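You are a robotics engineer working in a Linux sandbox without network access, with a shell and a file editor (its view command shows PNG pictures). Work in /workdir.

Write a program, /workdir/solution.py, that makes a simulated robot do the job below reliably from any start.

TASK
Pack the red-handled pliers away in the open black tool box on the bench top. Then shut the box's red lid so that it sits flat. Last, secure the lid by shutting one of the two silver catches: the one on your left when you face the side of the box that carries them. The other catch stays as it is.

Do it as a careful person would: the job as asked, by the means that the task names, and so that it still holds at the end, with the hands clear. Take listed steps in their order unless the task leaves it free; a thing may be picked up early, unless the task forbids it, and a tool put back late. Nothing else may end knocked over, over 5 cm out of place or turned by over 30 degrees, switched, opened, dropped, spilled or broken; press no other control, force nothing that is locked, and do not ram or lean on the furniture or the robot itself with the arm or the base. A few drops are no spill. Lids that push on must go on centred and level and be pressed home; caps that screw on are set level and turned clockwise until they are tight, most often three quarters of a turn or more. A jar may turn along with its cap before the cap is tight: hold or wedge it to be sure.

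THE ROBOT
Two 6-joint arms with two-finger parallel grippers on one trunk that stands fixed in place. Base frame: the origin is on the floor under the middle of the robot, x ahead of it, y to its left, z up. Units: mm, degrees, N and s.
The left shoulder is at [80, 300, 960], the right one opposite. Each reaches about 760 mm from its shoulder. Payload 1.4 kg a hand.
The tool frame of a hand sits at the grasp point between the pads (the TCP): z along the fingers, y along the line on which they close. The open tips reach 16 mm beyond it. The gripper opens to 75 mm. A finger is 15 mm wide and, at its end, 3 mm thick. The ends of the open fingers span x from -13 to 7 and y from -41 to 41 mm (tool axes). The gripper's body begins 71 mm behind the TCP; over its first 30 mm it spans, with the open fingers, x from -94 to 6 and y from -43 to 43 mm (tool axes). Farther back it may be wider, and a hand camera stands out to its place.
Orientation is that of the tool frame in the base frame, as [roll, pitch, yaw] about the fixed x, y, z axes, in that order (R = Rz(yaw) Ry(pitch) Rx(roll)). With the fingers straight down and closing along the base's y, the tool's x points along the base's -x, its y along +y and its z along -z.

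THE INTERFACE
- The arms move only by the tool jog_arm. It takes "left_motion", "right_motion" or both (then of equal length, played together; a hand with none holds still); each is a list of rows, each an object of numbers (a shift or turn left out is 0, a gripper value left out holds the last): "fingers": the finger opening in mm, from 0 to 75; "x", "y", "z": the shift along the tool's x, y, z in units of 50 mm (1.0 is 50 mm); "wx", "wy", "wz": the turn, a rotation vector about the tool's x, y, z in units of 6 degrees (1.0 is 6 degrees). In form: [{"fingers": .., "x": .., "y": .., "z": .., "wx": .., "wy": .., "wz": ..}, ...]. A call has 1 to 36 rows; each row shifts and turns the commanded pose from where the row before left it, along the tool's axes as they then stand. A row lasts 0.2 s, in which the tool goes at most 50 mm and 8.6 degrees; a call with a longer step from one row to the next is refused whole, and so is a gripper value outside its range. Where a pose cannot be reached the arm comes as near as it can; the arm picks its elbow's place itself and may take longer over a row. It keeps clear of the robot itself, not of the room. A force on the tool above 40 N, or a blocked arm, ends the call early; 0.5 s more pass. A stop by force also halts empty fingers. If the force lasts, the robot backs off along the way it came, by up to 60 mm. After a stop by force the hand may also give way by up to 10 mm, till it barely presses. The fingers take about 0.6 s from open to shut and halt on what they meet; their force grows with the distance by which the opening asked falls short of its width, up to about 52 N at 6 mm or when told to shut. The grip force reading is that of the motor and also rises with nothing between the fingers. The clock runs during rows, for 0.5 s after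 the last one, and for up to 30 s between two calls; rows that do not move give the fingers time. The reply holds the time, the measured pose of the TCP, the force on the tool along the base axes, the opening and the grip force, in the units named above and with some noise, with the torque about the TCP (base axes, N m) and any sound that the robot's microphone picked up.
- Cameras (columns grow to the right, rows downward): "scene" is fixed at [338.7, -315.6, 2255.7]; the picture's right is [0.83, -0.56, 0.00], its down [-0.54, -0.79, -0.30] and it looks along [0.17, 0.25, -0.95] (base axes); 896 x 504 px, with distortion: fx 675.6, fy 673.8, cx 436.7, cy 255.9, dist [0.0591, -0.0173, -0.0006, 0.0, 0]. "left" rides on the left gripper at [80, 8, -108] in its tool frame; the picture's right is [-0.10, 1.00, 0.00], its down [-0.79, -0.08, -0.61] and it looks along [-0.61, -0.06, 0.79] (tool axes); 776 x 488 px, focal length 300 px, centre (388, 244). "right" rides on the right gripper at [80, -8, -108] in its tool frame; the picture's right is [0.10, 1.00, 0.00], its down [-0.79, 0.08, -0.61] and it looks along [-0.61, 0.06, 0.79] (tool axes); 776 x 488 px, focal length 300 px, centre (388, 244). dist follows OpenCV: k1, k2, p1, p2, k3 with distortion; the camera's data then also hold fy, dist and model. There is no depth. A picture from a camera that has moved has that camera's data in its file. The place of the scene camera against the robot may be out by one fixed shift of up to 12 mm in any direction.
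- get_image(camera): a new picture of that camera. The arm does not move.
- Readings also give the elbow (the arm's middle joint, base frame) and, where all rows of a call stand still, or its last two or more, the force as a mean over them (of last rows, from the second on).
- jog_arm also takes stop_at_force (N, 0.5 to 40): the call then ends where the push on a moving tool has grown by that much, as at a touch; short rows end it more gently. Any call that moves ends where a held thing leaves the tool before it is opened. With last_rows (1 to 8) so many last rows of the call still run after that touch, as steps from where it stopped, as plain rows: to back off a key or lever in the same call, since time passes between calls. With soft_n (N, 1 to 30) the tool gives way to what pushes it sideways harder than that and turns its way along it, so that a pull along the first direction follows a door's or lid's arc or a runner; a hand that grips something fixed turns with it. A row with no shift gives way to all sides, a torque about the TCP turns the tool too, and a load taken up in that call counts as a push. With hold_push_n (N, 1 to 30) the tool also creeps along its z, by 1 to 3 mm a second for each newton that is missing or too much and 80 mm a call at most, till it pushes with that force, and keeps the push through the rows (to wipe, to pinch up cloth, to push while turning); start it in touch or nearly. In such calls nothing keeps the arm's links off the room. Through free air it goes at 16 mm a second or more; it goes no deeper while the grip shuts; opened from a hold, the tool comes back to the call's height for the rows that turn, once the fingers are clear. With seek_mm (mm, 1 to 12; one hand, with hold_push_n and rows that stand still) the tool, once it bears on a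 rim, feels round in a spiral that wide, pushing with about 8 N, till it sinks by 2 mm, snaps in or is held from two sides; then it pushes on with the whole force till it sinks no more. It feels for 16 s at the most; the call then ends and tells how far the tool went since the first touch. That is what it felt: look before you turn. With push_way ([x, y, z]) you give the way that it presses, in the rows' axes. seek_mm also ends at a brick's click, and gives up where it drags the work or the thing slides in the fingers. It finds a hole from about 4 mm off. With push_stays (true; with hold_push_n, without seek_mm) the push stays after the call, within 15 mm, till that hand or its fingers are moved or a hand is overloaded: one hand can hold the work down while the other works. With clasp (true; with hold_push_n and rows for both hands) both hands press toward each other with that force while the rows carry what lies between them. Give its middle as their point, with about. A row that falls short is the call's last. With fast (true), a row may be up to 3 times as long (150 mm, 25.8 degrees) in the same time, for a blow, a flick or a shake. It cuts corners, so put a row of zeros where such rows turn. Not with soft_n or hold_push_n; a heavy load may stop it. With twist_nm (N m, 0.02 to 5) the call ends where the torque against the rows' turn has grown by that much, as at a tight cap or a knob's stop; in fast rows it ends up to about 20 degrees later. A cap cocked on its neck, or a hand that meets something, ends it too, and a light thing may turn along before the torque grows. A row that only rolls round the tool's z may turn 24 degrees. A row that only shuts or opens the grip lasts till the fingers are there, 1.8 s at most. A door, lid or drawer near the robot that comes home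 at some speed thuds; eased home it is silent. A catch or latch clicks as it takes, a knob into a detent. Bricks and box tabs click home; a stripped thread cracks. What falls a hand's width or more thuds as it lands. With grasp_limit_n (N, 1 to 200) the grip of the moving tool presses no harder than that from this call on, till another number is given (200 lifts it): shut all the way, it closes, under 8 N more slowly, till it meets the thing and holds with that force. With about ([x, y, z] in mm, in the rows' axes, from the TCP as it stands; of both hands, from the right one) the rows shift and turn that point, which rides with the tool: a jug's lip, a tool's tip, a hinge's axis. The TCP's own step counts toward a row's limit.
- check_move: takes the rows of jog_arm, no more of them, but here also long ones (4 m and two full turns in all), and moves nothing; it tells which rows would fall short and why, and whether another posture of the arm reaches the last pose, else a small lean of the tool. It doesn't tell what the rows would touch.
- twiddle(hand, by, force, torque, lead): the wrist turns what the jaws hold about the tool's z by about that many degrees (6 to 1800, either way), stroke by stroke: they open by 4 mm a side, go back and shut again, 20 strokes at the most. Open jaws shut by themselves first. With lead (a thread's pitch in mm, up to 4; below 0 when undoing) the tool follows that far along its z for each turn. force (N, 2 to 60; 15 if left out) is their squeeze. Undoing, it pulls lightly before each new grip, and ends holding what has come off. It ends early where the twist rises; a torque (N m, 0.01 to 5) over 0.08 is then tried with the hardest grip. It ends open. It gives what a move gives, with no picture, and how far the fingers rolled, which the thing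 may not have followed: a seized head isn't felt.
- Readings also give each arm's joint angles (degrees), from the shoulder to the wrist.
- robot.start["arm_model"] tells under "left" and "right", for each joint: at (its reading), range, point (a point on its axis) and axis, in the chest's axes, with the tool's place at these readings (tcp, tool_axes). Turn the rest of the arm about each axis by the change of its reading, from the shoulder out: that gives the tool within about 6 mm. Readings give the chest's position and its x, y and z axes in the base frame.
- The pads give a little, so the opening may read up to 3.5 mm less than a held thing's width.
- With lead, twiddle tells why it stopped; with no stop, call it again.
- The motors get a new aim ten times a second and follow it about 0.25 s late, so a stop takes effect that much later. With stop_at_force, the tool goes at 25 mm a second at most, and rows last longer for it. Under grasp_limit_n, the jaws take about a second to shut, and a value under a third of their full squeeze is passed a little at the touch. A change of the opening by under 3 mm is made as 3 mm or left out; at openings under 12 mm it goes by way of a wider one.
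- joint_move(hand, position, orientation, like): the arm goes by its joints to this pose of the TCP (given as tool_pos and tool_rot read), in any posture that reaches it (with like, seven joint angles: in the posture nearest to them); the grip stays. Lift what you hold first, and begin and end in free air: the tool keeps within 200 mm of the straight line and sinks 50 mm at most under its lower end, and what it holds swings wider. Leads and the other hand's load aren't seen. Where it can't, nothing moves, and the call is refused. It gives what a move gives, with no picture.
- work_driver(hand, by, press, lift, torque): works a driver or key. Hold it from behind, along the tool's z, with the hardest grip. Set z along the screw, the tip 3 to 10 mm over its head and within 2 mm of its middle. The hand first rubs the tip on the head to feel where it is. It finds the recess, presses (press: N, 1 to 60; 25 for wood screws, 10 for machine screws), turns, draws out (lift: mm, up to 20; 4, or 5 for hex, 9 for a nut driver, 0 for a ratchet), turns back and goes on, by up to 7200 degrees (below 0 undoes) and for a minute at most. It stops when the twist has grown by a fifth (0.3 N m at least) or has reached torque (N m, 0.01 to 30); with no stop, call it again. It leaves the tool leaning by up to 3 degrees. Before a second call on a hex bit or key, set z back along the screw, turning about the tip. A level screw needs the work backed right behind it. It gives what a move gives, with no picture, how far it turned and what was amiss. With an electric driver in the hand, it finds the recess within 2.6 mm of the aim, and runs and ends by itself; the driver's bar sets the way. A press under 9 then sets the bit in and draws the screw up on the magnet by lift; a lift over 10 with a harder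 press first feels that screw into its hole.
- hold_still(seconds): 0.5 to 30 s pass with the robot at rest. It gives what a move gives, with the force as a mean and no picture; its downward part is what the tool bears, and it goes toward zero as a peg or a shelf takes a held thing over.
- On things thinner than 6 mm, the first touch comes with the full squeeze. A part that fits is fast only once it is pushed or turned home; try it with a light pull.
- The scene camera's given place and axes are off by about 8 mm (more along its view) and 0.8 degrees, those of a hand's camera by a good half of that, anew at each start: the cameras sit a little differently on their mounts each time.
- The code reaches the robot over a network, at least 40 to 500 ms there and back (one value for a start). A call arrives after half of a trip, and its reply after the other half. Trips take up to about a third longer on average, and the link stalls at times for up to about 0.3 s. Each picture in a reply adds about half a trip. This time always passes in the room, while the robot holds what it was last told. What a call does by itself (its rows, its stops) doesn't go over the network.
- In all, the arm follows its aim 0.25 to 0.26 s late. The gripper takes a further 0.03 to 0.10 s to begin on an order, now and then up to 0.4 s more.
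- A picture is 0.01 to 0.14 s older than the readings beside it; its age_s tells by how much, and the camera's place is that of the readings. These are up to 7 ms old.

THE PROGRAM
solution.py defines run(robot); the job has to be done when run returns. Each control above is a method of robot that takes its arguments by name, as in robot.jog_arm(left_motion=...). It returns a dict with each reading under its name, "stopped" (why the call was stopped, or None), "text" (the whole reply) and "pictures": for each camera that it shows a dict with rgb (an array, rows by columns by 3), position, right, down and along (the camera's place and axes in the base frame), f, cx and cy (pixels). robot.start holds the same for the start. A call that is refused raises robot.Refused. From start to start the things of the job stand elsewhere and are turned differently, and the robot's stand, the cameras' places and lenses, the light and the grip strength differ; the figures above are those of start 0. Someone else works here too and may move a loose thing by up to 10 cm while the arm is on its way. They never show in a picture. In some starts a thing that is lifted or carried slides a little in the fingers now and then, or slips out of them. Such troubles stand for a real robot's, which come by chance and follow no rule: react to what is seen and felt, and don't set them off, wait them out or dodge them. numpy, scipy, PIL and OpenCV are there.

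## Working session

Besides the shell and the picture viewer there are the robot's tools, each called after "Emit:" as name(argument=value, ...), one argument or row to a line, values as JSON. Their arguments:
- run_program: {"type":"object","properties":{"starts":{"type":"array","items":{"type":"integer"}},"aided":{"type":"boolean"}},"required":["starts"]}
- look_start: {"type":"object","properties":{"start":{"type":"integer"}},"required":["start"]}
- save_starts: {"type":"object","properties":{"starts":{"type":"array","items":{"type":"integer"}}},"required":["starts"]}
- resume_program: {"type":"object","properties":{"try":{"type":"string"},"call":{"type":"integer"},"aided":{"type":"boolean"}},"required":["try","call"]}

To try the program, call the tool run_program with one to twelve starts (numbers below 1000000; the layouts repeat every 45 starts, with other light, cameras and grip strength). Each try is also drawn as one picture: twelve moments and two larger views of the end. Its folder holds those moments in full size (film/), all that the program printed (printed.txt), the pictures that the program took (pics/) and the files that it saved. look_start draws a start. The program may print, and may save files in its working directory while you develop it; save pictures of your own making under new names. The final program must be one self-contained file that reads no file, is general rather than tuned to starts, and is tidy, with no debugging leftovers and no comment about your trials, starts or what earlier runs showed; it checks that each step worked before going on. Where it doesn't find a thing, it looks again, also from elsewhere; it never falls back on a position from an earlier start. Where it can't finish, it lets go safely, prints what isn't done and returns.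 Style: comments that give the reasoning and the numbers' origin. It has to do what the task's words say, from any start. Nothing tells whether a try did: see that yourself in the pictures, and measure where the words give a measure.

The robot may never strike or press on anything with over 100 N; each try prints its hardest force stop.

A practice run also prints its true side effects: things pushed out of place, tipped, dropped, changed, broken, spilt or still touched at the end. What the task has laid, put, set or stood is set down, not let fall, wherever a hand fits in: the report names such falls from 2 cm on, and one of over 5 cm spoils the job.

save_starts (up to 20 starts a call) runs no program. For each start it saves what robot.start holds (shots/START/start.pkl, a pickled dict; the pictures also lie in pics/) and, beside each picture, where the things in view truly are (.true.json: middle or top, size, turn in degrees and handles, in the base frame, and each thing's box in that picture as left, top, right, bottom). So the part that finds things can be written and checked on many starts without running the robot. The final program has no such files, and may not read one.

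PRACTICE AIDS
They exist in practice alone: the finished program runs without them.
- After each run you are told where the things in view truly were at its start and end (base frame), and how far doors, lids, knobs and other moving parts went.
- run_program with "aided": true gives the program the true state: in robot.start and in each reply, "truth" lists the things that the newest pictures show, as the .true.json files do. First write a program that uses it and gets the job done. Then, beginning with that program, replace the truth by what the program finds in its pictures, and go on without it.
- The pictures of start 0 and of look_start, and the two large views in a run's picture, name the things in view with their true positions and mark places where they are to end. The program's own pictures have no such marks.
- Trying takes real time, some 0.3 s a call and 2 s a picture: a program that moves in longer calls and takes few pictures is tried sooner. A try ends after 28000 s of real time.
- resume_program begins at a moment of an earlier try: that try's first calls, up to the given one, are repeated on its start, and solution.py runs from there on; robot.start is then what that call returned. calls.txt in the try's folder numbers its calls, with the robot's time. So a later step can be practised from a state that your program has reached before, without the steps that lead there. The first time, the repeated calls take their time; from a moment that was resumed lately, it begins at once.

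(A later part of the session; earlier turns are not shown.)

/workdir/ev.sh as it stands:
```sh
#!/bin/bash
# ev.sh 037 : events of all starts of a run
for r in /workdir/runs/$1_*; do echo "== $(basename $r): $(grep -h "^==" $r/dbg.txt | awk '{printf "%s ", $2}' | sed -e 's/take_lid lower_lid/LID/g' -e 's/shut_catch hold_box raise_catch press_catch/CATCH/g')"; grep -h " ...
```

Emit:
run_program(
  starts=[301,76,346,391,436,37,217,66,70,73],
  aided=true,
)

```text
start 301: the program ran to its end; ended at 297 s after 107 calls; force stops 0; side effects: none; picture: runs/071_start301/film.png
truly, at the start (base frame, mm): pliers middle [588.0, -278.0, 868.0], turned 142.0 degrees; tool box top [702.0, 121.0, 863.0], turned 33.0 degrees; tool box lid middle [607.0, 269.0, 1078.0], turned to 105.0 degrees (shut 0.0, open 105.0); tool box left catch middle [685.0, -60.0, 939.0], turned to 90.0 degrees (shut 0.0, open 90.0); oily hose clamp middle [680.0, -426.0, 866.0], turned 0.0 degrees; rubber mallet middle [650.0, 500.0, 889.0], turned -80.0 degrees; oily hose clamp middle [680.0, -556.0, 866.0], turned 0.0 degrees; tool box middle [702.0, 121.0, 921.0], turned 33.0 degrees
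truly, at the end (base frame, mm): tool box lid middle [698.0, 114.0, 1026.0], turned to -0.0 degrees (shut 0.0, open 105.0); tool box left catch middle [666.0, -44.0, 986.0], turned to 0.0 degrees (shut 0.0, open 90.0); rubber mallet middle [650.0, 500.0, 889.0], turned -80.0 degrees; oily hose clamp middle [680.0, -426.0, 866.0], turned 0.0 degrees
truly, parts that move: tool box lid turns from 0 (shut) to 105 (open) degrees: 105 at the start, -0 to 105 on the way, -0 at the end; tool box left catch turns from 0 (shut) to 90 (open) degrees: 90 at the start, -0 to 90 on the way, 0 at the end; ultrasonic bath timer knob turns from 0 (shut) to 270 (open) degrees: 0 at the start, 0 to 0 on the way, 0 at the end; tool box right catch turns from 0 (shut) to 90 (open) degrees: 90 at the start, 90 to 90 on the way, 90 at the end

start 76: the program ran to its end; ended at 360 s after 147 calls; force stops 0; side effects: none; picture: runs/071_start76/film.png
truly, at the start (base frame, mm): pliers middle [588.0, -278.0, 868.0], turned 142.0 degrees; tool box top [702.0, 121.0, 863.0], turned 33.0 degrees; tool box lid middle [607.0, 269.0, 1078.0], turned to 105.0 degrees (shut 0.0, open 105.0); tool box left catch middle [685.0, -60.0, 939.0], turned to 90.0 degrees (shut 0.0, open 90.0); oily hose clamp middle [680.0, -426.0, 866.0], turned 0.0 degrees; rubber mallet middle [650.0, 500.0, 889.0], turned -80.0 degrees; oily hose clamp middle [680.0, -556.0, 866.0], turned 0.0 degrees; tool box middle [702.0, 121.0, 921.0], turned 33.0 degrees
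truly, at the end (base frame, mm): tool box lid middle [700.0, 114.0, 1026.0], turned to -0.0 degrees (shut 0.0, open 105.0); tool box left catch middle [669.0, -44.0, 986.0], turned to 0.0 degrees (shut 0.0, open 90.0); rubber mallet middle [650.0, 500.0, 889.0], turned -80.0 degrees
truly, parts that move: tool box lid turns from 0 (shut) to 105 (open) degrees: 105 at the start, -0 to 105 on the way, -0 at the end; tool box left catch turns from 0 (shut) to 90 (open) degrees: 90 at the start, -0 to 90 on the way, 0 at the end; ultrasonic bath timer knob turns from 0 (shut) to 270 (open) degrees: 0 at the start, 0 to 0 on the way, 0 at the end; tool box right catch turns from 0 (shut) to 90 (open) degrees: 90 at the start, 90 to 90 on the way, 90 at the end
trouble: the catch did not click home

start 346: the program ran to its end; ended at 381 s after 143 calls; force stops 0; side effects: none; picture: runs/071_start346/film.png
truly, at the start (base frame, mm): pliers middle [588.0, -278.0, 868.0], turned 142.0 degrees; tool box top [702.0, 121.0, 863.0], turned 33.0 degrees; tool box lid middle [607.0, 269.0, 1078.0], turned to 105.0 degrees (shut 0.0, open 105.0); tool box left catch middle [685.0, -60.0, 939.0], turned to 90.0 degrees (shut 0.0, open 90.0); oily hose clamp middle [680.0, -426.0, 866.0], turned 0.0 degrees; rubber mallet middle [650.0, 500.0, 889.0], turned -80.0 degrees; oily hose clamp middle [680.0, -556.0, 866.0], turned 0.0 degrees; tool box middle [702.0, 121.0, 921.0], turned 33.0 degrees; greasy bearing middle [600.0, -700.0, 866.0], turned 0.0 degrees
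truly, at the end (base frame, mm): tool box lid middle [707.0, 118.0, 1026.0], turned to -0.0 degrees (shut 0.0, open 105.0); tool box left catch middle [674.0, -41.0, 986.0], turned to 0.0 degrees (shut 0.0, open 90.0); rubber mallet middle [650.0, 500.0, 889.0], turned -80.0 degrees
truly, parts that move: tool box lid turns from 0 (shut) to 105 (open) degrees: 105 at the start, -0 to 105 on the way, -0 at the end; tool box left catch turns from 0 (shut) to 90 (open) degrees: 90 at the start, -0 to 90 on the way, 0 at the end; ultrasonic bath timer knob turns from 0 (shut) to 270 (open) degrees: 0 at the start, 0 to 0 on the way, 0 at the end; tool box right catch turns from 0 (shut) to 90 (open) degrees: 90 at the start, 90 to 90 on the way, 90 at the end

start 391: the program ran to its end; ended at 541 s after 210 calls; force stops 0; side effects: none; picture: runs/071_start391/film.png
truly, at the start (base frame, mm): pliers middle [588.0, -278.0, 868.0], turned 142.0 degrees; tool box top [702.0, 121.0, 863.0], turned 33.0 degrees; tool box lid middle [607.0, 269.0, 1078.0], turned to 105.0 degrees (shut 0.0, open 105.0); tool box left catch middle [685.0, -60.0, 939.0], turned to 90.0 degrees (shut 0.0, open 90.0); oily hose clamp middle [680.0, -426.0, 866.0], turned 0.0 degrees; rubber mallet middle [650.0, 500.0, 889.0], turned -80.0 degrees; oily hose clamp middle [680.0, -556.0, 866.0], turned 0.0 degrees; tool box middle [702.0, 121.0, 921.0], turned 33.0 degrees; greasy bearing middle [600.0, -700.0, 866.0], turned 0.0 degrees
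truly, at the end (base frame, mm): tool box lid middle [707.0, 120.0, 1026.0], turned to -0.0 degrees (shut 0.0, open 105.0); tool box left catch middle [673.0, -38.0, 986.0], turned to 0.0 degrees (shut 0.0, open 90.0); rubber mallet middle [650.0, 500.0, 889.0], turned -80.0 degrees; oily hose clamp middle [680.0, -426.0, 866.0], turned 0.0 degrees
truly, parts that move: tool box lid turns from 0 (shut) to 105 (open) degrees: 105 at the start, -0 to 105 on the way, -0 at the end; tool box left catch turns from 0 (shut) to 90 (open) degrees: 90 at the start, -0 to 90 on the way, 0 at the end; ultrasonic bath timer knob turns from 0 (shut) to 270 (open) degrees: 0 at the start, 0 to 0 on the way, 0 at the end; tool box right catch turns from 0 (shut) to 90 (open) degrees: 90 at the start, 90 to 90 on the way, 90 at the end

start 436: the program ran to its end; ended at 333 s after 139 calls; force stops 0; side effects: none; picture: runs/071_start436/film.png
truly, at the start (base frame, mm): pliers middle [588.0, -278.0, 868.0], turned 142.0 degrees; tool box top [702.0, 121.0, 863.0], turned 33.0 degrees; tool box lid middle [607.0, 269.0, 1078.0], turned to 105.0 degrees (shut 0.0, open 105.0); tool box left catch middle [685.0, -60.0, 939.0], turned to 90.0 degrees (shut 0.0, open 90.0); oily hose clamp middle [680.0, -426.0, 866.0], turned 0.0 degrees; rubber mallet middle [650.0, 500.0, 889.0], turned -80.0 degrees; oily hose clamp middle [680.0, -556.0, 866.0], turned 0.0 degrees; tool box middle [702.0, 121.0, 921.0], turned 33.0 degrees
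truly, at the end (base frame, mm): tool box lid middle [700.0, 114.0, 1026.0], turned to -0.0 degrees (shut 0.0, open 105.0); tool box left catch middle [669.0, -44.0, 986.0], turned to 0.0 degrees (shut 0.0, open 90.0); rubber mallet middle [650.0, 500.0, 889.0], turned -80.0 degrees
truly, parts that move: tool box lid turns from 0 (shut) to 105 (open) degrees: 105 at the start, -0 to 105 on the way, -0 at the end; tool box left catch turns from 0 (shut) to 90 (open) degrees: 90 at the start, -0 to 90 on the way, 0 at the end; ultrasonic bath timer knob turns from 0 (shut) to 270 (open) degrees: 0 at the start, 0 to 0 on the way, 0 at the end; tool box right catch turns from 0 (shut) to 90 (open) degrees: 90 at the start, 90 to 90 on the way, 90 at the end
trouble: the catch did not click home

start 37: the program ran to its end; ended at 415 s after 175 calls; force stops 0; side effects: none; picture: runs/071_start37/film.png
truly, at the start (base frame, mm): pliers middle [586.0, -267.0, 868.0], turned 111.0 degrees; tool box top [756.0, 46.0, 863.0], turned 10.0 degrees; tool box lid middle [726.0, 219.0, 1078.0], turned to 105.0 degrees (shut 0.0, open 105.0); tool box left catch middle [670.0, -114.0, 939.0], turned to 90.0 degrees (shut 0.0, open 90.0); rubber mallet middle [650.0, 450.0, 889.0], turned -80.0 degrees; oily hose clamp middle [680.0, -476.0, 866.0], turned 0.0 degrees; oily hose clamp middle [680.0, -606.0, 866.0], turned 0.0 degrees; tool box middle [756.0, 46.0, 921.0], turned 10.0 degrees
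truly, at the end (base frame, mm): tool box lid middle [757.0, 42.0, 1026.0], turned to -0.0 degrees (shut 0.0, open 105.0); tool box left catch middle [666.0, -92.0, 986.0], turned to 0.0 degrees (shut 0.0, open 90.0); rubber mallet middle [650.0, 450.0, 889.0], turned -80.0 degrees
truly, parts that move: tool box lid turns from 0 (shut) to 105 (open) degrees: 105 at the start, -0 to 105 on the way, -0 at the end; tool box left catch turns from 0 (shut) to 90 (open) degrees: 90 at the start, 0 to 90 on the way, 0 at the end; tool box right catch turns from 0 (shut) to 90 (open) degrees: 90 at the start, 90 to 90 on the way, 90 at the end

start 217: the program ran to its end; ended at 334 s after 129 calls; force stops 0; side effects: none; picture: runs/071_start217/film.png
truly, at the start (base frame, mm): pliers middle [586.0, -267.0, 868.0], turned 111.0 degrees; tool box top [756.0, 46.0, 863.0], turned 10.0 degrees; tool box lid middle [726.0, 219.0, 1078.0], turned to 105.0 degrees (shut 0.0, open 105.0); tool box left catch middle [670.0, -114.0, 939.0], turned to 90.0 degrees (shut 0.0, open 90.0); rubber mallet middle [650.0, 450.0, 889.0], turned -80.0 degrees; oily hose clamp middle [680.0, -476.0, 866.0], turned 0.0 degrees; oily hose clamp middle [680.0, -606.0, 866.0], turned 0.0 degrees; tool box middle [756.0, 46.0, 921.0], turned 10.0 degrees
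truly, at the end (base frame, mm): tool box lid middle [757.0, 42.0, 1026.0], turned to -0.0 degrees (shut 0.0, open 105.0); tool box left catch middle [666.0, -92.0, 986.0], turned to 0.0 degrees (shut 0.0, open 90.0); rubber mallet middle [650.0, 450.0, 889.0], turned -80.0 degrees
truly, parts that move: tool box lid turns from 0 (shut) to 105 (open) degrees: 105 at the start, -0 to 105 on the way, -0 at the end; tool box left catch turns from 0 (shut) to 90 (open) degrees: 90 at the start, -0 to 90 on the way, 0 at the end; tool box right catch turns from 0 (shut) to 90 (open) degrees: 90 at the start, 90 to 90 on the way, 90 at the end

start 66: the program ran to its end; ended at 343 s after 125 calls; force stops 0; side effects: none; picture: runs/071_start66/film.png
truly, at the start (base frame, mm): pliers middle [693.0, -345.0, 868.0], turned -146.0 degrees; tool box top [680.0, 99.0, 863.0], turned 21.0 degrees; tool box lid middle [617.0, 263.0, 1078.0], turned to 105.0 degrees (shut 0.0, open 105.0); tool box left catch middle [626.0, -74.0, 939.0], turned to 90.0 degrees (shut 0.0, open 90.0); oily hose clamp middle [680.0, -476.0, 866.0], turned 0.0 degrees; rubber mallet middle [650.0, 450.0, 889.0], turned -80.0 degrees; oily hose clamp middle [680.0, -606.0, 866.0], turned 0.0 degrees; tool box middle [680.0, 99.0, 921.0], turned 21.0 degrees
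truly, at the end (base frame, mm): tool box lid middle [682.0, 94.0, 1026.0], turned to -0.0 degrees (shut 0.0, open 105.0); tool box left catch middle [620.0, -55.0, 986.0], turned to 0.0 degrees (shut 0.0, open 90.0); rubber mallet middle [650.0, 450.0, 889.0], turned -80.0 degrees
truly, parts that move: tool box lid turns from 0 (shut) to 105 (open) degrees: 105 at the start, -0 to 105 on the way, -0 at the end; tool box left catch turns from 0 (shut) to 90 (open) degrees: 90 at the start, -0 to 90 on the way, 0 at the end; tool box right catch turns from 0 (shut) to 90 (open) degrees: 90 at the start, 90 to 90 on the way, 90 at the end; ultrasonic bath timer knob turns from 0 (shut) to 270 (open) degrees: 0 at the start, 0 to 0 on the way, 0 at the end; ultrasonic bath power button slides from 0 (shut) to 2 (open) mm: -0 at the start, -0 to -0 on the way, -0 at the end

start 70: the program ran to its end; ended at 357 s after 122 calls; force stops 0; side effects: none; picture: runs/071_start70/film.png
truly, at the start (base frame, mm): pliers middle [584.0, -216.0, 868.0], turned 120.0 degrees; tool box top [701.0, 96.0, 863.0], turned 21.0 degrees; tool box lid middle [639.0, 260.0, 1078.0], turned to 105.0 degrees (shut 0.0, open 105.0); tool box left catch middle [646.0, -77.0, 939.0], turned to 90.0 degrees (shut 0.0, open 90.0); rubber mallet middle [600.0, 500.0, 889.0], turned -80.0 degrees; oily hose clamp middle [630.0, -426.0, 866.0], turned 0.0 degrees; oily hose clamp middle [630.0, -556.0, 866.0], turned 0.0 degrees; tool box middle [701.0, 96.0, 921.0], turned 21.0 degrees
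truly, at the end (base frame, mm): tool box lid middle [704.0, 91.0, 1026.0], turned to -0.0 degrees (shut 0.0, open 105.0); tool box left catch middle [641.0, -58.0, 986.0], turned to 0.0 degrees (shut 0.0, open 90.0); rubber mallet middle [600.0, 500.0, 889.0], turned -80.0 degrees; oily hose clamp middle [630.0, -426.0, 866.0], turned 0.0 degrees; oily hose clamp middle [630.0, -556.0, 866.0], turned 0.0 degrees
truly, parts that move: tool box lid turns from 0 (shut) to 105 (open) degrees: 105 at the start, -0 to 105 on the way, -0 at the end; tool box left catch turns from 0 (shut) to 90 (open) degrees: 90 at the start, -0 to 90 on the way, 0 at the end; tool box right catch turns from 0 (shut) to 90 (open) degrees: 90 at the start, 90 to 90 on the way, 90 at the end

start 73: the program ran to its end; ended at 310 s after 118 calls; force stops 0; side effects: none; picture: runs/071_start73/film.png
truly, at the start (base frame, mm): pliers middle [624.0, -259.0, 868.0], turned 47.0 degrees; tool box top [714.0, 10.0, 863.0], turned 14.0 degrees; tool box lid middle [672.0, 180.0, 1078.0], turned to 105.0 degrees (shut 0.0, open 105.0); tool box left catch middle [640.0, -156.0, 939.0], turned to 90.0 degrees (shut 0.0, open 90.0); rubber mallet middle [650.0, 450.0, 889.0], turned -80.0 degrees; oily hose clamp middle [680.0, -476.0, 866.0], turned 0.0 degrees; oily hose clamp middle [680.0, -606.0, 866.0], turned 0.0 degrees; tool box middle [714.0, 10.0, 921.0], turned 14.0 degrees
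truly, at the end (base frame, mm): tool box lid middle [716.0, 4.0, 1026.0], turned to -0.0 degrees (shut 0.0, open 105.0); tool box left catch middle [636.0, -136.0, 986.0], turned to 0.0 degrees (shut 0.0, open 90.0); rubber mallet middle [650.0, 450.0, 889.0], turned -80.0 degrees
truly, parts that move: tool box lid turns from 0 (shut) to 105 (open) degrees: 105 at the start, -0 to 105 on the way, -0 at the end; tool box left catch turns from 0 (shut) to 90 (open) degrees: 90 at the start, -0 to 90 on the way, 0 at the end; tool box right catch turns from 0 (shut) to 90 (open) degrees: 90 at the start, 90 to 90 on the way, 90 at the end; ultrasonic bath timer knob turns from 0 (shut) to 270 (open) degrees: 0 at the start, 0 to 0 on the way, 0 at the end
```

```bash
cd /workdir; ./ev.sh 071 170 10
```

```text
== 071_start217: pick_up hand_over lay_down LID CATCH 
   #121 ['right']  stopped in row 1 (left hand): the held thing left the tool []
 #77 pliers True (64, 92) tries 16 [743.1  57.6 227.5] 1 [([763.0, 59.0, 872.0], -133.0)]
== 071_start301: pick_up lay_down LID CATCH 
   #45 ['right']  None ['the right wrist leant on something, up to 10 N']
   #46 ['right']  None ['the right wrist leant on something, up to 12 N']
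   #47 ['right']  None ['the right wrist leant on something, up to 7 N']
   #97 ['left', 'right']  stopped in row 9 (left hand): the held thing left the tool ['heard: click']
 #51 pliers True (72, 92) tries 16 [630.7  86.5 171.1] 0 [([630.0, 104.0, 872.0], 173.0)]
== 071_start346: pick_up nudge pick_up hand_over lay_down LID CATCH 
   #80 ['left']  None ['the left forearm leant on something, up to 7 N']
   #81 ['left']  None ['the left forearm leant on something, up to 11 N']
   #82 ['left']  None ['the left forearm leant on something, up to 6 N']
   #83 ['left']  None ['the left forearm leant on something, up to 11 N']
   #84 ['left']  stopped in row 1 (left hand): the arm was blocked (forearm on something outside) ['the left forearm leant on something, up to 31 N']
   #85 ['left']  None ['the left forearm leant on something, up to 7 N']
   #133 ['left', 'right']  stopped in row 7 (right hand): the arm was blocked ['heard: click']
 #89 pliers True (68, 92) tries 16 [662.6  77.  180.2] 5 [([654.0, 70.0, 872.0], 178.0)]
== 071_start37: pick_up hand_over lay_down lay_down pick_up hand_over lay_down LID CATCH 
   #169 ['left']  stopped in row 6 (left hand): the held thing left the tool []
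 #122 pliers True (69, 92) tries 16 [750.   60.7 224.6] 0 [([753.0, 67.0, 872.0], -136.0)]
== 071_start391: pick_up pick_up pick_up hand_over lay_down lay_down pick_up hand_over lay_down LID CATCH 
   #81 ['left']  None ['the left forearm leant on something, up to 5 N']
   #82 ['left']  None ['the left forearm leant on something, up to 5 N']
   #83 ['left']  None ['the left forearm leant on something, up to 8 N']
   #84 ['left']  None ['the left forearm leant on something, up to 8 N']
   #85 ['left']  None ['the left forearm leant on something, up to 6 N']
   #86 ['left']  None ['the left forearm leant on something, up to 5 N']
   #87 ['left']  None ['the left forearm leant on something, up to 6 N']
   #149 ['left']  None ['the left forearm leant on something, up to 4 N']
   #150 ['left']  None ['the left forearm leant on something, up to 5 N']
   #151 ['left']  None ['the left forearm leant on something, up to 5 N']
 #159 pliers True (58, 92) tries 16 [642.4  75.2 178.6] 0 [([645.0, 90.0, 872.0], 178.0)]
== 071_start436: pick_up lay_down LID CATCH CATCH 
   #49 ['right']  None ['the right wrist leant on something, up to 4 N']
   #50 ['right']  None ['the right wrist leant on something, up to 8 N']
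   #51 ['right']  None ['the right wrist leant on something, up to 14 N']
   #53 ['right']  None ['the right wrist leant on something, up to 5 N']
   #97 ['left', 'right']  stopped in row 7 (left hand): the held thing left the tool []
TROUBLE g the catch did not click home
 #56 pliers True (73, 92) tries 16 [635.8  98.7 171.3] 0 [([631.0, 109.0, 872.0], 171.0)]
== 071_start66: pick_up hand_over lay_down LID CATCH 
   #119 ['left']  stopped in row 6 (left hand): the held thing left the tool []
 #71 pliers True (76, 92) tries 8 [629.3 102.7 169.5] 0 [([613.0, 98.0, 872.0], 169.0)]
== 071_start70: pick_up hand_over lay_down LID CATCH 
 #70 pliers True (67, 92) tries 16 [633.2  92.1 174.4] 0 [([642.0, 87.0, 872.0], 175.0)]
== 071_start73: pick_up nudge pick_up lay_down LID CATCH 
 #71 pliers True (70, 92) tries 16 [ 676.4   37.2 -183.9] 1 [([657.0, 45.0, 872.0], 178.0)]
== 071_start76: pick_up lay_down LID CATCH CATCH 
   #51 ['right']  None ['the right wrist leant on something, up to 10 N']
   #52 ['right']  None ['the right wrist leant on something, up to 10 N']
   #53 ['right']  None ['the right wrist leant on something, up to 14 N']
TROUBLE g the catch did not click home
   #139 ['right']  stopped in row 6 (left hand): the held thing left the tool []
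 #58 pliers True (72, 92) tries 8 [637.4 100.2 168.3] 0 [([630.0, 112.0, 872.0], 168.0)]
```

```bash
cd /workdir; for s in 76 436; do echo "=== $s"; awk '/== .*press_catch/{f=1} f{print}' runs/071_start$s/dbg.txt | cut -c1-230 | head -26; done
```

```text
=== 76
== press_catch #95 [15.4 70.2 89.6 29.8 93.6]
   #96 t=244 r to [ 693.4  -81.9 1010. ] err [  2.1   1.  -14.1] dq [ 0.1  2.6 -2.9  2.1 -0.1 -0.1] F [-7.0, -0.5, -1.3] w 0.0 
   #97 t=247 r to [ 679.7  -61.1 1011.7] err [  2.   -3.2 -11.6] dq [-0.3  1.2 -0.2 -0.2 -0.1  0.1] F [9.8, 0.0, -3.0] w 0.0 ('push', [-1.0, 1.0, 0.0])
   #98 t=249 r to [ 693.8  -82.4 1019.2] err [ 2.1 -0.  -5.5] dq [-0.   1.8 -2.9  2.2 -0.  -0.6] F [8.3, 1.5, -0.2] w 0.0 
   #99 t=252 r to [ 680.   -61.6 1021. ] err [  1.9  -3.1 -20.5] dq [-0.3  1.1  1.   0.7  0.1 -0. ] F [-9.6, -2.7, -2.7] w 0.0 ('push', [-1.0, 1.0, 0.0])
   #100 t=255 r to [ 694.1  -82.9 1028.2] err [  3.2   0.  -12.8] dq [-0.   2.9 -4.   3.1  0.1 -0.4] F [10.4, 1.0, -2.0] w 0.0 
   #101 t=258 r to [ 680.4  -62.1 1029.9] err [  1.4  -2.8 -28.5] dq [-0.3  2.   0.5  1.5 -0.6 -0.2] F [2.8, -2.7, -5.1] w 0.0 ('push', [-1.0, 1.0, 0.0])
   #102 t=260 r to [ 694.4  -83.4 1036.4] err [ 0.2  0.6 11.6] dq [  0.    4.1 -10.4   4.9  -0.1   0.1] F [1.2, 0.3, 1.8] w 0.0 
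   #103 t=264 r to [ 680.7  -62.6 1038.1] err [-5.6 -0.8 20.2] dq [-0.1 -1.9  1.2 -3.1 -0.6  0.1] F [-15.4, -2.8, -0.3] w 0.0 ('push', [-1.0, 1.0, 0.0])
   #104 t=266 r to [ 675.1  -63.4 1058.3] err [-17.4  25.7  -8.8] dq [ 2.3  0.5  0.3 -0.1 -2.9 -0.5] F [3.7, 0.0, -2.4] w 0.0 ('push', [-3.0, 4.0, 0.0])
 #105 truth x lid=-0.0 catch=3.6 ol box@[698, 118, 921]/33.0/0
TROUBLE g the catch did not click home
   #106 t=267 r to [ 657.7  -37.7 1049.5] err [1.  0.3 1.5] dq [ 0.   0.3 -0.9  0.4  0.1 -0.2] F [-4.8, -0.6, 0.0] w 0.0 
   #107 t=270 r to [ 639.4  -84.  1046. ] err [ 2.3  1.2 -7.6] dq [ 0.1  1.  -0.8  0.9  0.1 -0.9] F [7.9, 0.3, -1.6] w 0.0 
   #108 t=272 l to [ 551.2  142.1 1030.1] err [-0.   0.1  1.9] dq [-0.   0.  -0.4  0.5 -0.1  0. ] F [-6.1, 1.2, -1.3] w 49.5 
   #109 t=274 l to [ 521.1  167.1 1061.2] err [ 0.2 -1.1 -5.2] dq [ 0.1  0.6  0.1  0.1 -0.   0.1] F [4.9, -0.5, -0.1] w 49.5 
   #110 t=279 r to [ 270. -340. 1010.] err [ 0.5 -0.8 -0. ] dq [ 0.1  0.2 -0.2  0.1  0.4  0.1] F [3.2, -0.8, 1.9] w 0.0 
   #111 t=283 l to [ 270.  340. 1010.] err [-1.  -0.2  0.9] dq [-0.1  0.2 -0.3  0.6 -0.1  0.1] F [3.1, -0.5, 1.0] w 49.5 
 #112 look scene True (107, 166, array([-0.7, -0.8, -0.1,  0.1, -0.1, -0.2,  0. ])) tries 1 box [702.8 113.9  32.9] tcp-in-box moved [3.5 1.9 0. ]
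== shut_catch #112
== hold_box #112
   #113 grip left (50.0,) {} -> 49.5 0.0
   #114 t=290 l to [ 523.   158.6 1056.9] err [-0.   1.7  0.4] dq [-0.3  0.1 -0.3  0.4 -0.3 -0.1] F [-3.8, -0.1, -1.7] w 49.5 
 #115 look left True (59, 72, array([-0.3,  0.6,  0.5, -0.1, -0.3, -0.3,  0. ])) tries 1 box [702.5 114.2  32.8] tcp-in-box moved [ 0.9 -2.2 -0.6] [ 0.2 -0.1 -0.1 -0.3  1.4 -3.2] [ 1.5 -4.4  0.1]
   #116 t=292 l to [ 543.9  141.9 1035.1] err [1.  1.3 0.5] dq [-0.3  0.4 -0.6  0.5 -0.4  0.1] F [-5.0, 1.4, -0.9] w 49.5 
   #116 settle 0x err [1.  1.3 0.5]
=== 436
== press_catch #91 [15.  69.9 90.2 29.1 94.1]
   #92 t=232 r to [ 690.6  -84.6 1009.9] err [ 1.   0.6 -7. ] dq [ 0.   1.  -0.7  0.1  0.1 -0.1] F [4.9, -0.2, -2.0] w 0.0 
   #93 t=235 r to [ 677.1  -63.7 1011.7] err [  0.4  -0.9 -14.3] dq [-0.1  1.4 -0.6  1.2 -0.7 -0.2] F [5.4, -2.0, -2.9] w 0.0 ('push', [-1.0, 1.0, 0.0])
   #94 t=237 r to [ 691.1  -85.3 1021.3] err [ 1.1 -0.4 -3.4] dq [-0.   0.8 -1.3  1.2 -0.  -0.1] F [10.0, 0.9, -0.5] w 0.0 
   #95 t=240 r to [ 677.5  -64.4 1023.1] err [  2.3  -1.8 -11.2] dq [-0.2  0.9  0.1  0.6  0.2 -0.1] F [-5.9, -2.8, -1.0] w 0.0 ('push', [-1.0, 1.0, 0.0])
   #96 t=242 r to [ 679.9  -66.2 1011.9] err [-0.7  1.8  0.2] dq [ 0.2  0.1 -0.4  0.4 -0.2 -0.1] F [-1.2, -4.9, -1.2] w 0.0 ('push', [-3.0, 4.0, 0.0])
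   #97 ['left', 'right'] STOP/TEXT stopped in row 7 (left hand): the held thing left the tool; the commanded pose is now the measured one []
   #97 squeeze ('left', 12, array([-110.9,   87.2,  162.5])) ('right', 10, array([-101.7, -136.5,  151.7]))
 #98 truth x lid=-0.0 catch=3.5 ol box@[698, 118, 921]/33.0/0
TROUBLE g the catch did not click home
   #99 t=245 r to [ 683.6  -63.3 1011.2] err [-1.  -1.2 -0.1] dq [-0.1 -0.   0.  -0.  -0.5  0. ] F [3.4, 0.4, 0.9] w 0.0 
   #100 t=248 r to [ 658.3 -106.4 1009.6] err [-5.1  3.3 -6.6] dq [ 0.1  1.3 -1.3  0.2 -2.6 -0.1] F [8.0, 1.4, -1.0] w 0.0 
   #101 t=249 l to [ 552.6  141.2 1032.5] err [0. 0. 0.] dq [0. 0. 0. 0. 0. 0.] F [1.1, 0.6, 1.6] w 49.0 
   #102 t=251 l to [ 522.3  166.1 1063.5] err [ 0.2 -3.4 -4.6] dq [ 0.4  0.5  0.3 -0.3 -0.   0.2] F [5.0, -0.4, 1.9] w 49.0 
   #103 fix_aim right True
   #104 t=257 r to [ 270. -340. 1010.] err [0.6 0.8 0.6] dq [ 0.3 -0.  -0.1 -0.   0.1  0.1] F [2.3, 0.7, 1.7] w 0.0 
   #105 fix_aim left True
   #106 t=262 l to [ 270.  340. 1010.] err [-0.1  0.5 -0.8] dq [-0.1  0.2  0.1 -0.   0.1  0.1] F [4.0, -0.4, 2.6] w 49.0 
 #107 look scene True (129, 170, array([-0.7, -0.2,  0.1, -0. ,  0. , -0.1,  0. ])) tries 1 box [698.9 115.6  32.6] tcp-in-box moved [ 4.5 -1.3  0. ]
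== shut_catch #107
== hold_box #107
   #108 grip left (50.0,) {} -> 49.0 0.1
   #109 t=268 l to [ 519.3  161.3 1056.9] err [ 0.2  0.8 -1. ] dq [-0.  -0.2  0.4 -0.4  0.3  0.1] F [-4.8, 0.9, -1.5] w 49.0 
 #110 look left True (57, 65, array([-0.3, -0.6,  0.1,  0.1, -0.1, -0.3,  0. ])) tries 1 box [699.1 115.4  32.5] tcp-in-box moved [ 0.6  1.6 -0.2] [ 0.4 -0.2 -0.2 -0.1  1.7 -3.4] [-1.6 -3.1  1.1]
   #111 t=270 l to [ 540.6  143.9 1035.1] err [-1.9  0.3  0.2] dq [-0.  -0.5  0.7 -0.2  0.   0.1] F [-5.6, 1.9, -1.2] w 49.0 
   #111 settle 0x err [-1.9  0.3  0.2]
```

```bash
cd /workdir; awk '/== .*lay_down/{f=1} f{print}' runs/071_start346/dbg.txt | cut -c1-230 | head -36
```

```text
== lay_down #68 left 
   plan_landing left -1.5 points 1 steep 14 tilt [58, 58]
   #69 t=204 l to [ 665.7   86.9 1109.9] err [ 0.3  0.4 -4. ] dq [-0.   0.2  0.3  0.1 -0.  -0.1] F [-6.2, 4.2, -5.1] w 53.8 
 #70 see_swing left False best 20 66 as is 17 74 moved [ 0.  0.  0. -0.  0. -0.]
 #71 look left False (16, 50, array([-0.3,  0.5,  0. , -0.9, -0.2,  0.4,  0. ])) tries 1 box [711.1 121.7  32.7] tcp-in-box moved [0. 0. 0.] [ 0.3  0.1 -0.1 -0.4  1.  -3. ] [4.5 0.3 0.3]
 #72 look scene True (157, 157, array([ 0.1,  0. , -0. ,  0.2,  0.1, -0.1,  0. ])) tries 1 box [711.3 121.6  32.7] tcp-in-box moved [-0.2 -0.   0. ]
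   #73 t=210 l to [ 665.9   86.9 1109.9] err [0.5 0.7 6.5] dq [-0.1  0.5 -2.   0.9  0.1  0.1] F [3.7, -2.3, 0.5] w 53.8 
   #74 settle 1x err [-0.4 -0.9 -2.9]
   #75 t=214 l to [ 672.6   80.8 1070.1] err [-1.4 -0.4 -8.1] dq [0.1 0.4 0.2 0.8 0.2 0.3] F [-13.6, 7.9, -6.7] w 53.8 
   #76 t=216 l to [ 676.7   76.1 1029.7] err [-0.7 -0.4 -2. ] dq [ 0.1  0.5 -0.8  1.   0.1  0.1] F [0.8, -1.2, -0.1] w 53.8 
   #77 t=218 l to [678.2  72.7 989.1] err [-2.3 -0.6 -4.5] dq [ 0.2  0.3 -0.2  1.   0.1  0.2] F [-8.0, 4.2, -2.5] w 53.8 
   #78 t=220 l to [677.2  70.6 948.3] err [-2.2 -0.1 -3.1] dq [ 0.1  0.4 -0.6  1.2  0.2 -0. ] F [-3.6, 1.9, -1.4] w 53.8 
   #79 t=222 l to [673.6  69.7 907.8] err [ 1.  -1.5 11.4] dq [ 0.2 -0.7 -0.4 -0.1  0.4 -0.6] F [-3.2, 1.3, 1.6] w 53.8 
   #80 ['left'] STOP/TEXT None ['the left forearm leant on something, up to 7 N']
   #80 t=224 l to [671.9  69.7 895. ] err [ 3.8 -1.8 23.4] dq [ 0.2 -1.2 -1.2 -0.3  1.  -1. ] F [1.6, -1.5, 3.7] w 53.8 
   #81 ['left'] STOP/TEXT None ['the left forearm leant on something, up to 11 N']
   #81 t=226 l to [675.7  67.9 918.4] err [ 0.  -0.6 -1. ] dq [ 0.1  0.5 -0.8  0.6  0.   0. ] F [-3.1, 2.3, 3.4] w 53.8 ('push', [0.0, 0.0, -4.0])
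   #82 ['left'] STOP/TEXT None ['the left forearm leant on something, up to 6 N']
   #82 grip left (0, 2) {} -> 54.4 6.1
   #83 ['left'] STOP/TEXT None ['the left forearm leant on something, up to 11 N']
   #83 t=230 l to [671.9  69.7 895. ] err [ 4.4 -2.  22.1] dq [ 0.2 -0.6 -2.2  0.3  1.1 -0.7] F [-1.1, 0.4, 6.2] w 54.5 ('push', [0.0, 0.0, -3.0])
   #84 ['left'] STOP/TEXT stopped in row 1 (left hand): the arm was blocked (forearm on something outside); the commanded pose is now the measured one ['the left forearm leant on something, up to 31 N']
   #84 grip left (71.8,) {} -> 71.2 0.0
   #85 ['left'] STOP/TEXT None ['the left forearm leant on something, up to 7 N']
   #85 t=236 l to [ 665.9   86.9 1109.9] err [ 5.8 -1.7 -7.8] dq [-0.6  2.1 -3.4  2.7 -2.2  0.9] F [13.6, -8.1, 4.4] w 71.5 
 #86 truth pliers@[654, 70, 872]/178.0/179 x lid=105.0 catch=90.0 ol box@[705, 121, 921]/32.0/0
   #87 fix_aim left True
   #88 t=244 l to [ 535.8   35.3 1055.8] err [-0.3 -0.1 -4.7] dq [ 0.   0.4  0.   0.5 -0.1 -0.3] F [4.3, -7.5, 3.2] w 71.5 
 #89 look left True (45, 53, array([ 0.5,  0.3, -1.1,  0.2,  0.5,  0.1,  0. ])) tries 1 box [711.7 122.3  32.8] tcp-in-box moved [-4.1 -0.3  2.6] [ 0.5  0.1 -0.1 -0.7  1.5 -2.8] [ 2.3 -0.4  1. ]
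 #89 pliers True (68, 92) tries 16 [662.6  77.  180.2] 5 [([654.0, 70.0, 872.0], 178.0)]
   #90 t=256 l to [ 406.1   51.  1123.8] err [ 1.3 -0.7  0.2] dq [-0.   0.2 -0.2 -0.2  0.1 -0. ] F [2.3, -2.4, 2.5] w 71.5 
 #91 look left True (118, 134, array([ 0.3,  0.1,  0.3, -0.9,  0.3,  0.3,  0. ])) tries 1 box [712.6 122.8  33.2] tcp-in-box moved [-2.3  0.2 -0.9] [ 0.7  0.1 -0.1 -0.5  1.6 -3.2] [ 3.  -2.7  1. ]
 #92 fit_lid True 105.0 [(36, 162), (40, 154), (40, 185), (118, 134)] [712.7 123.   33.1]
  KEPT 92
== take_lid #92
   #93 grip left (75.0,) {} -> 74.5 0.0
```

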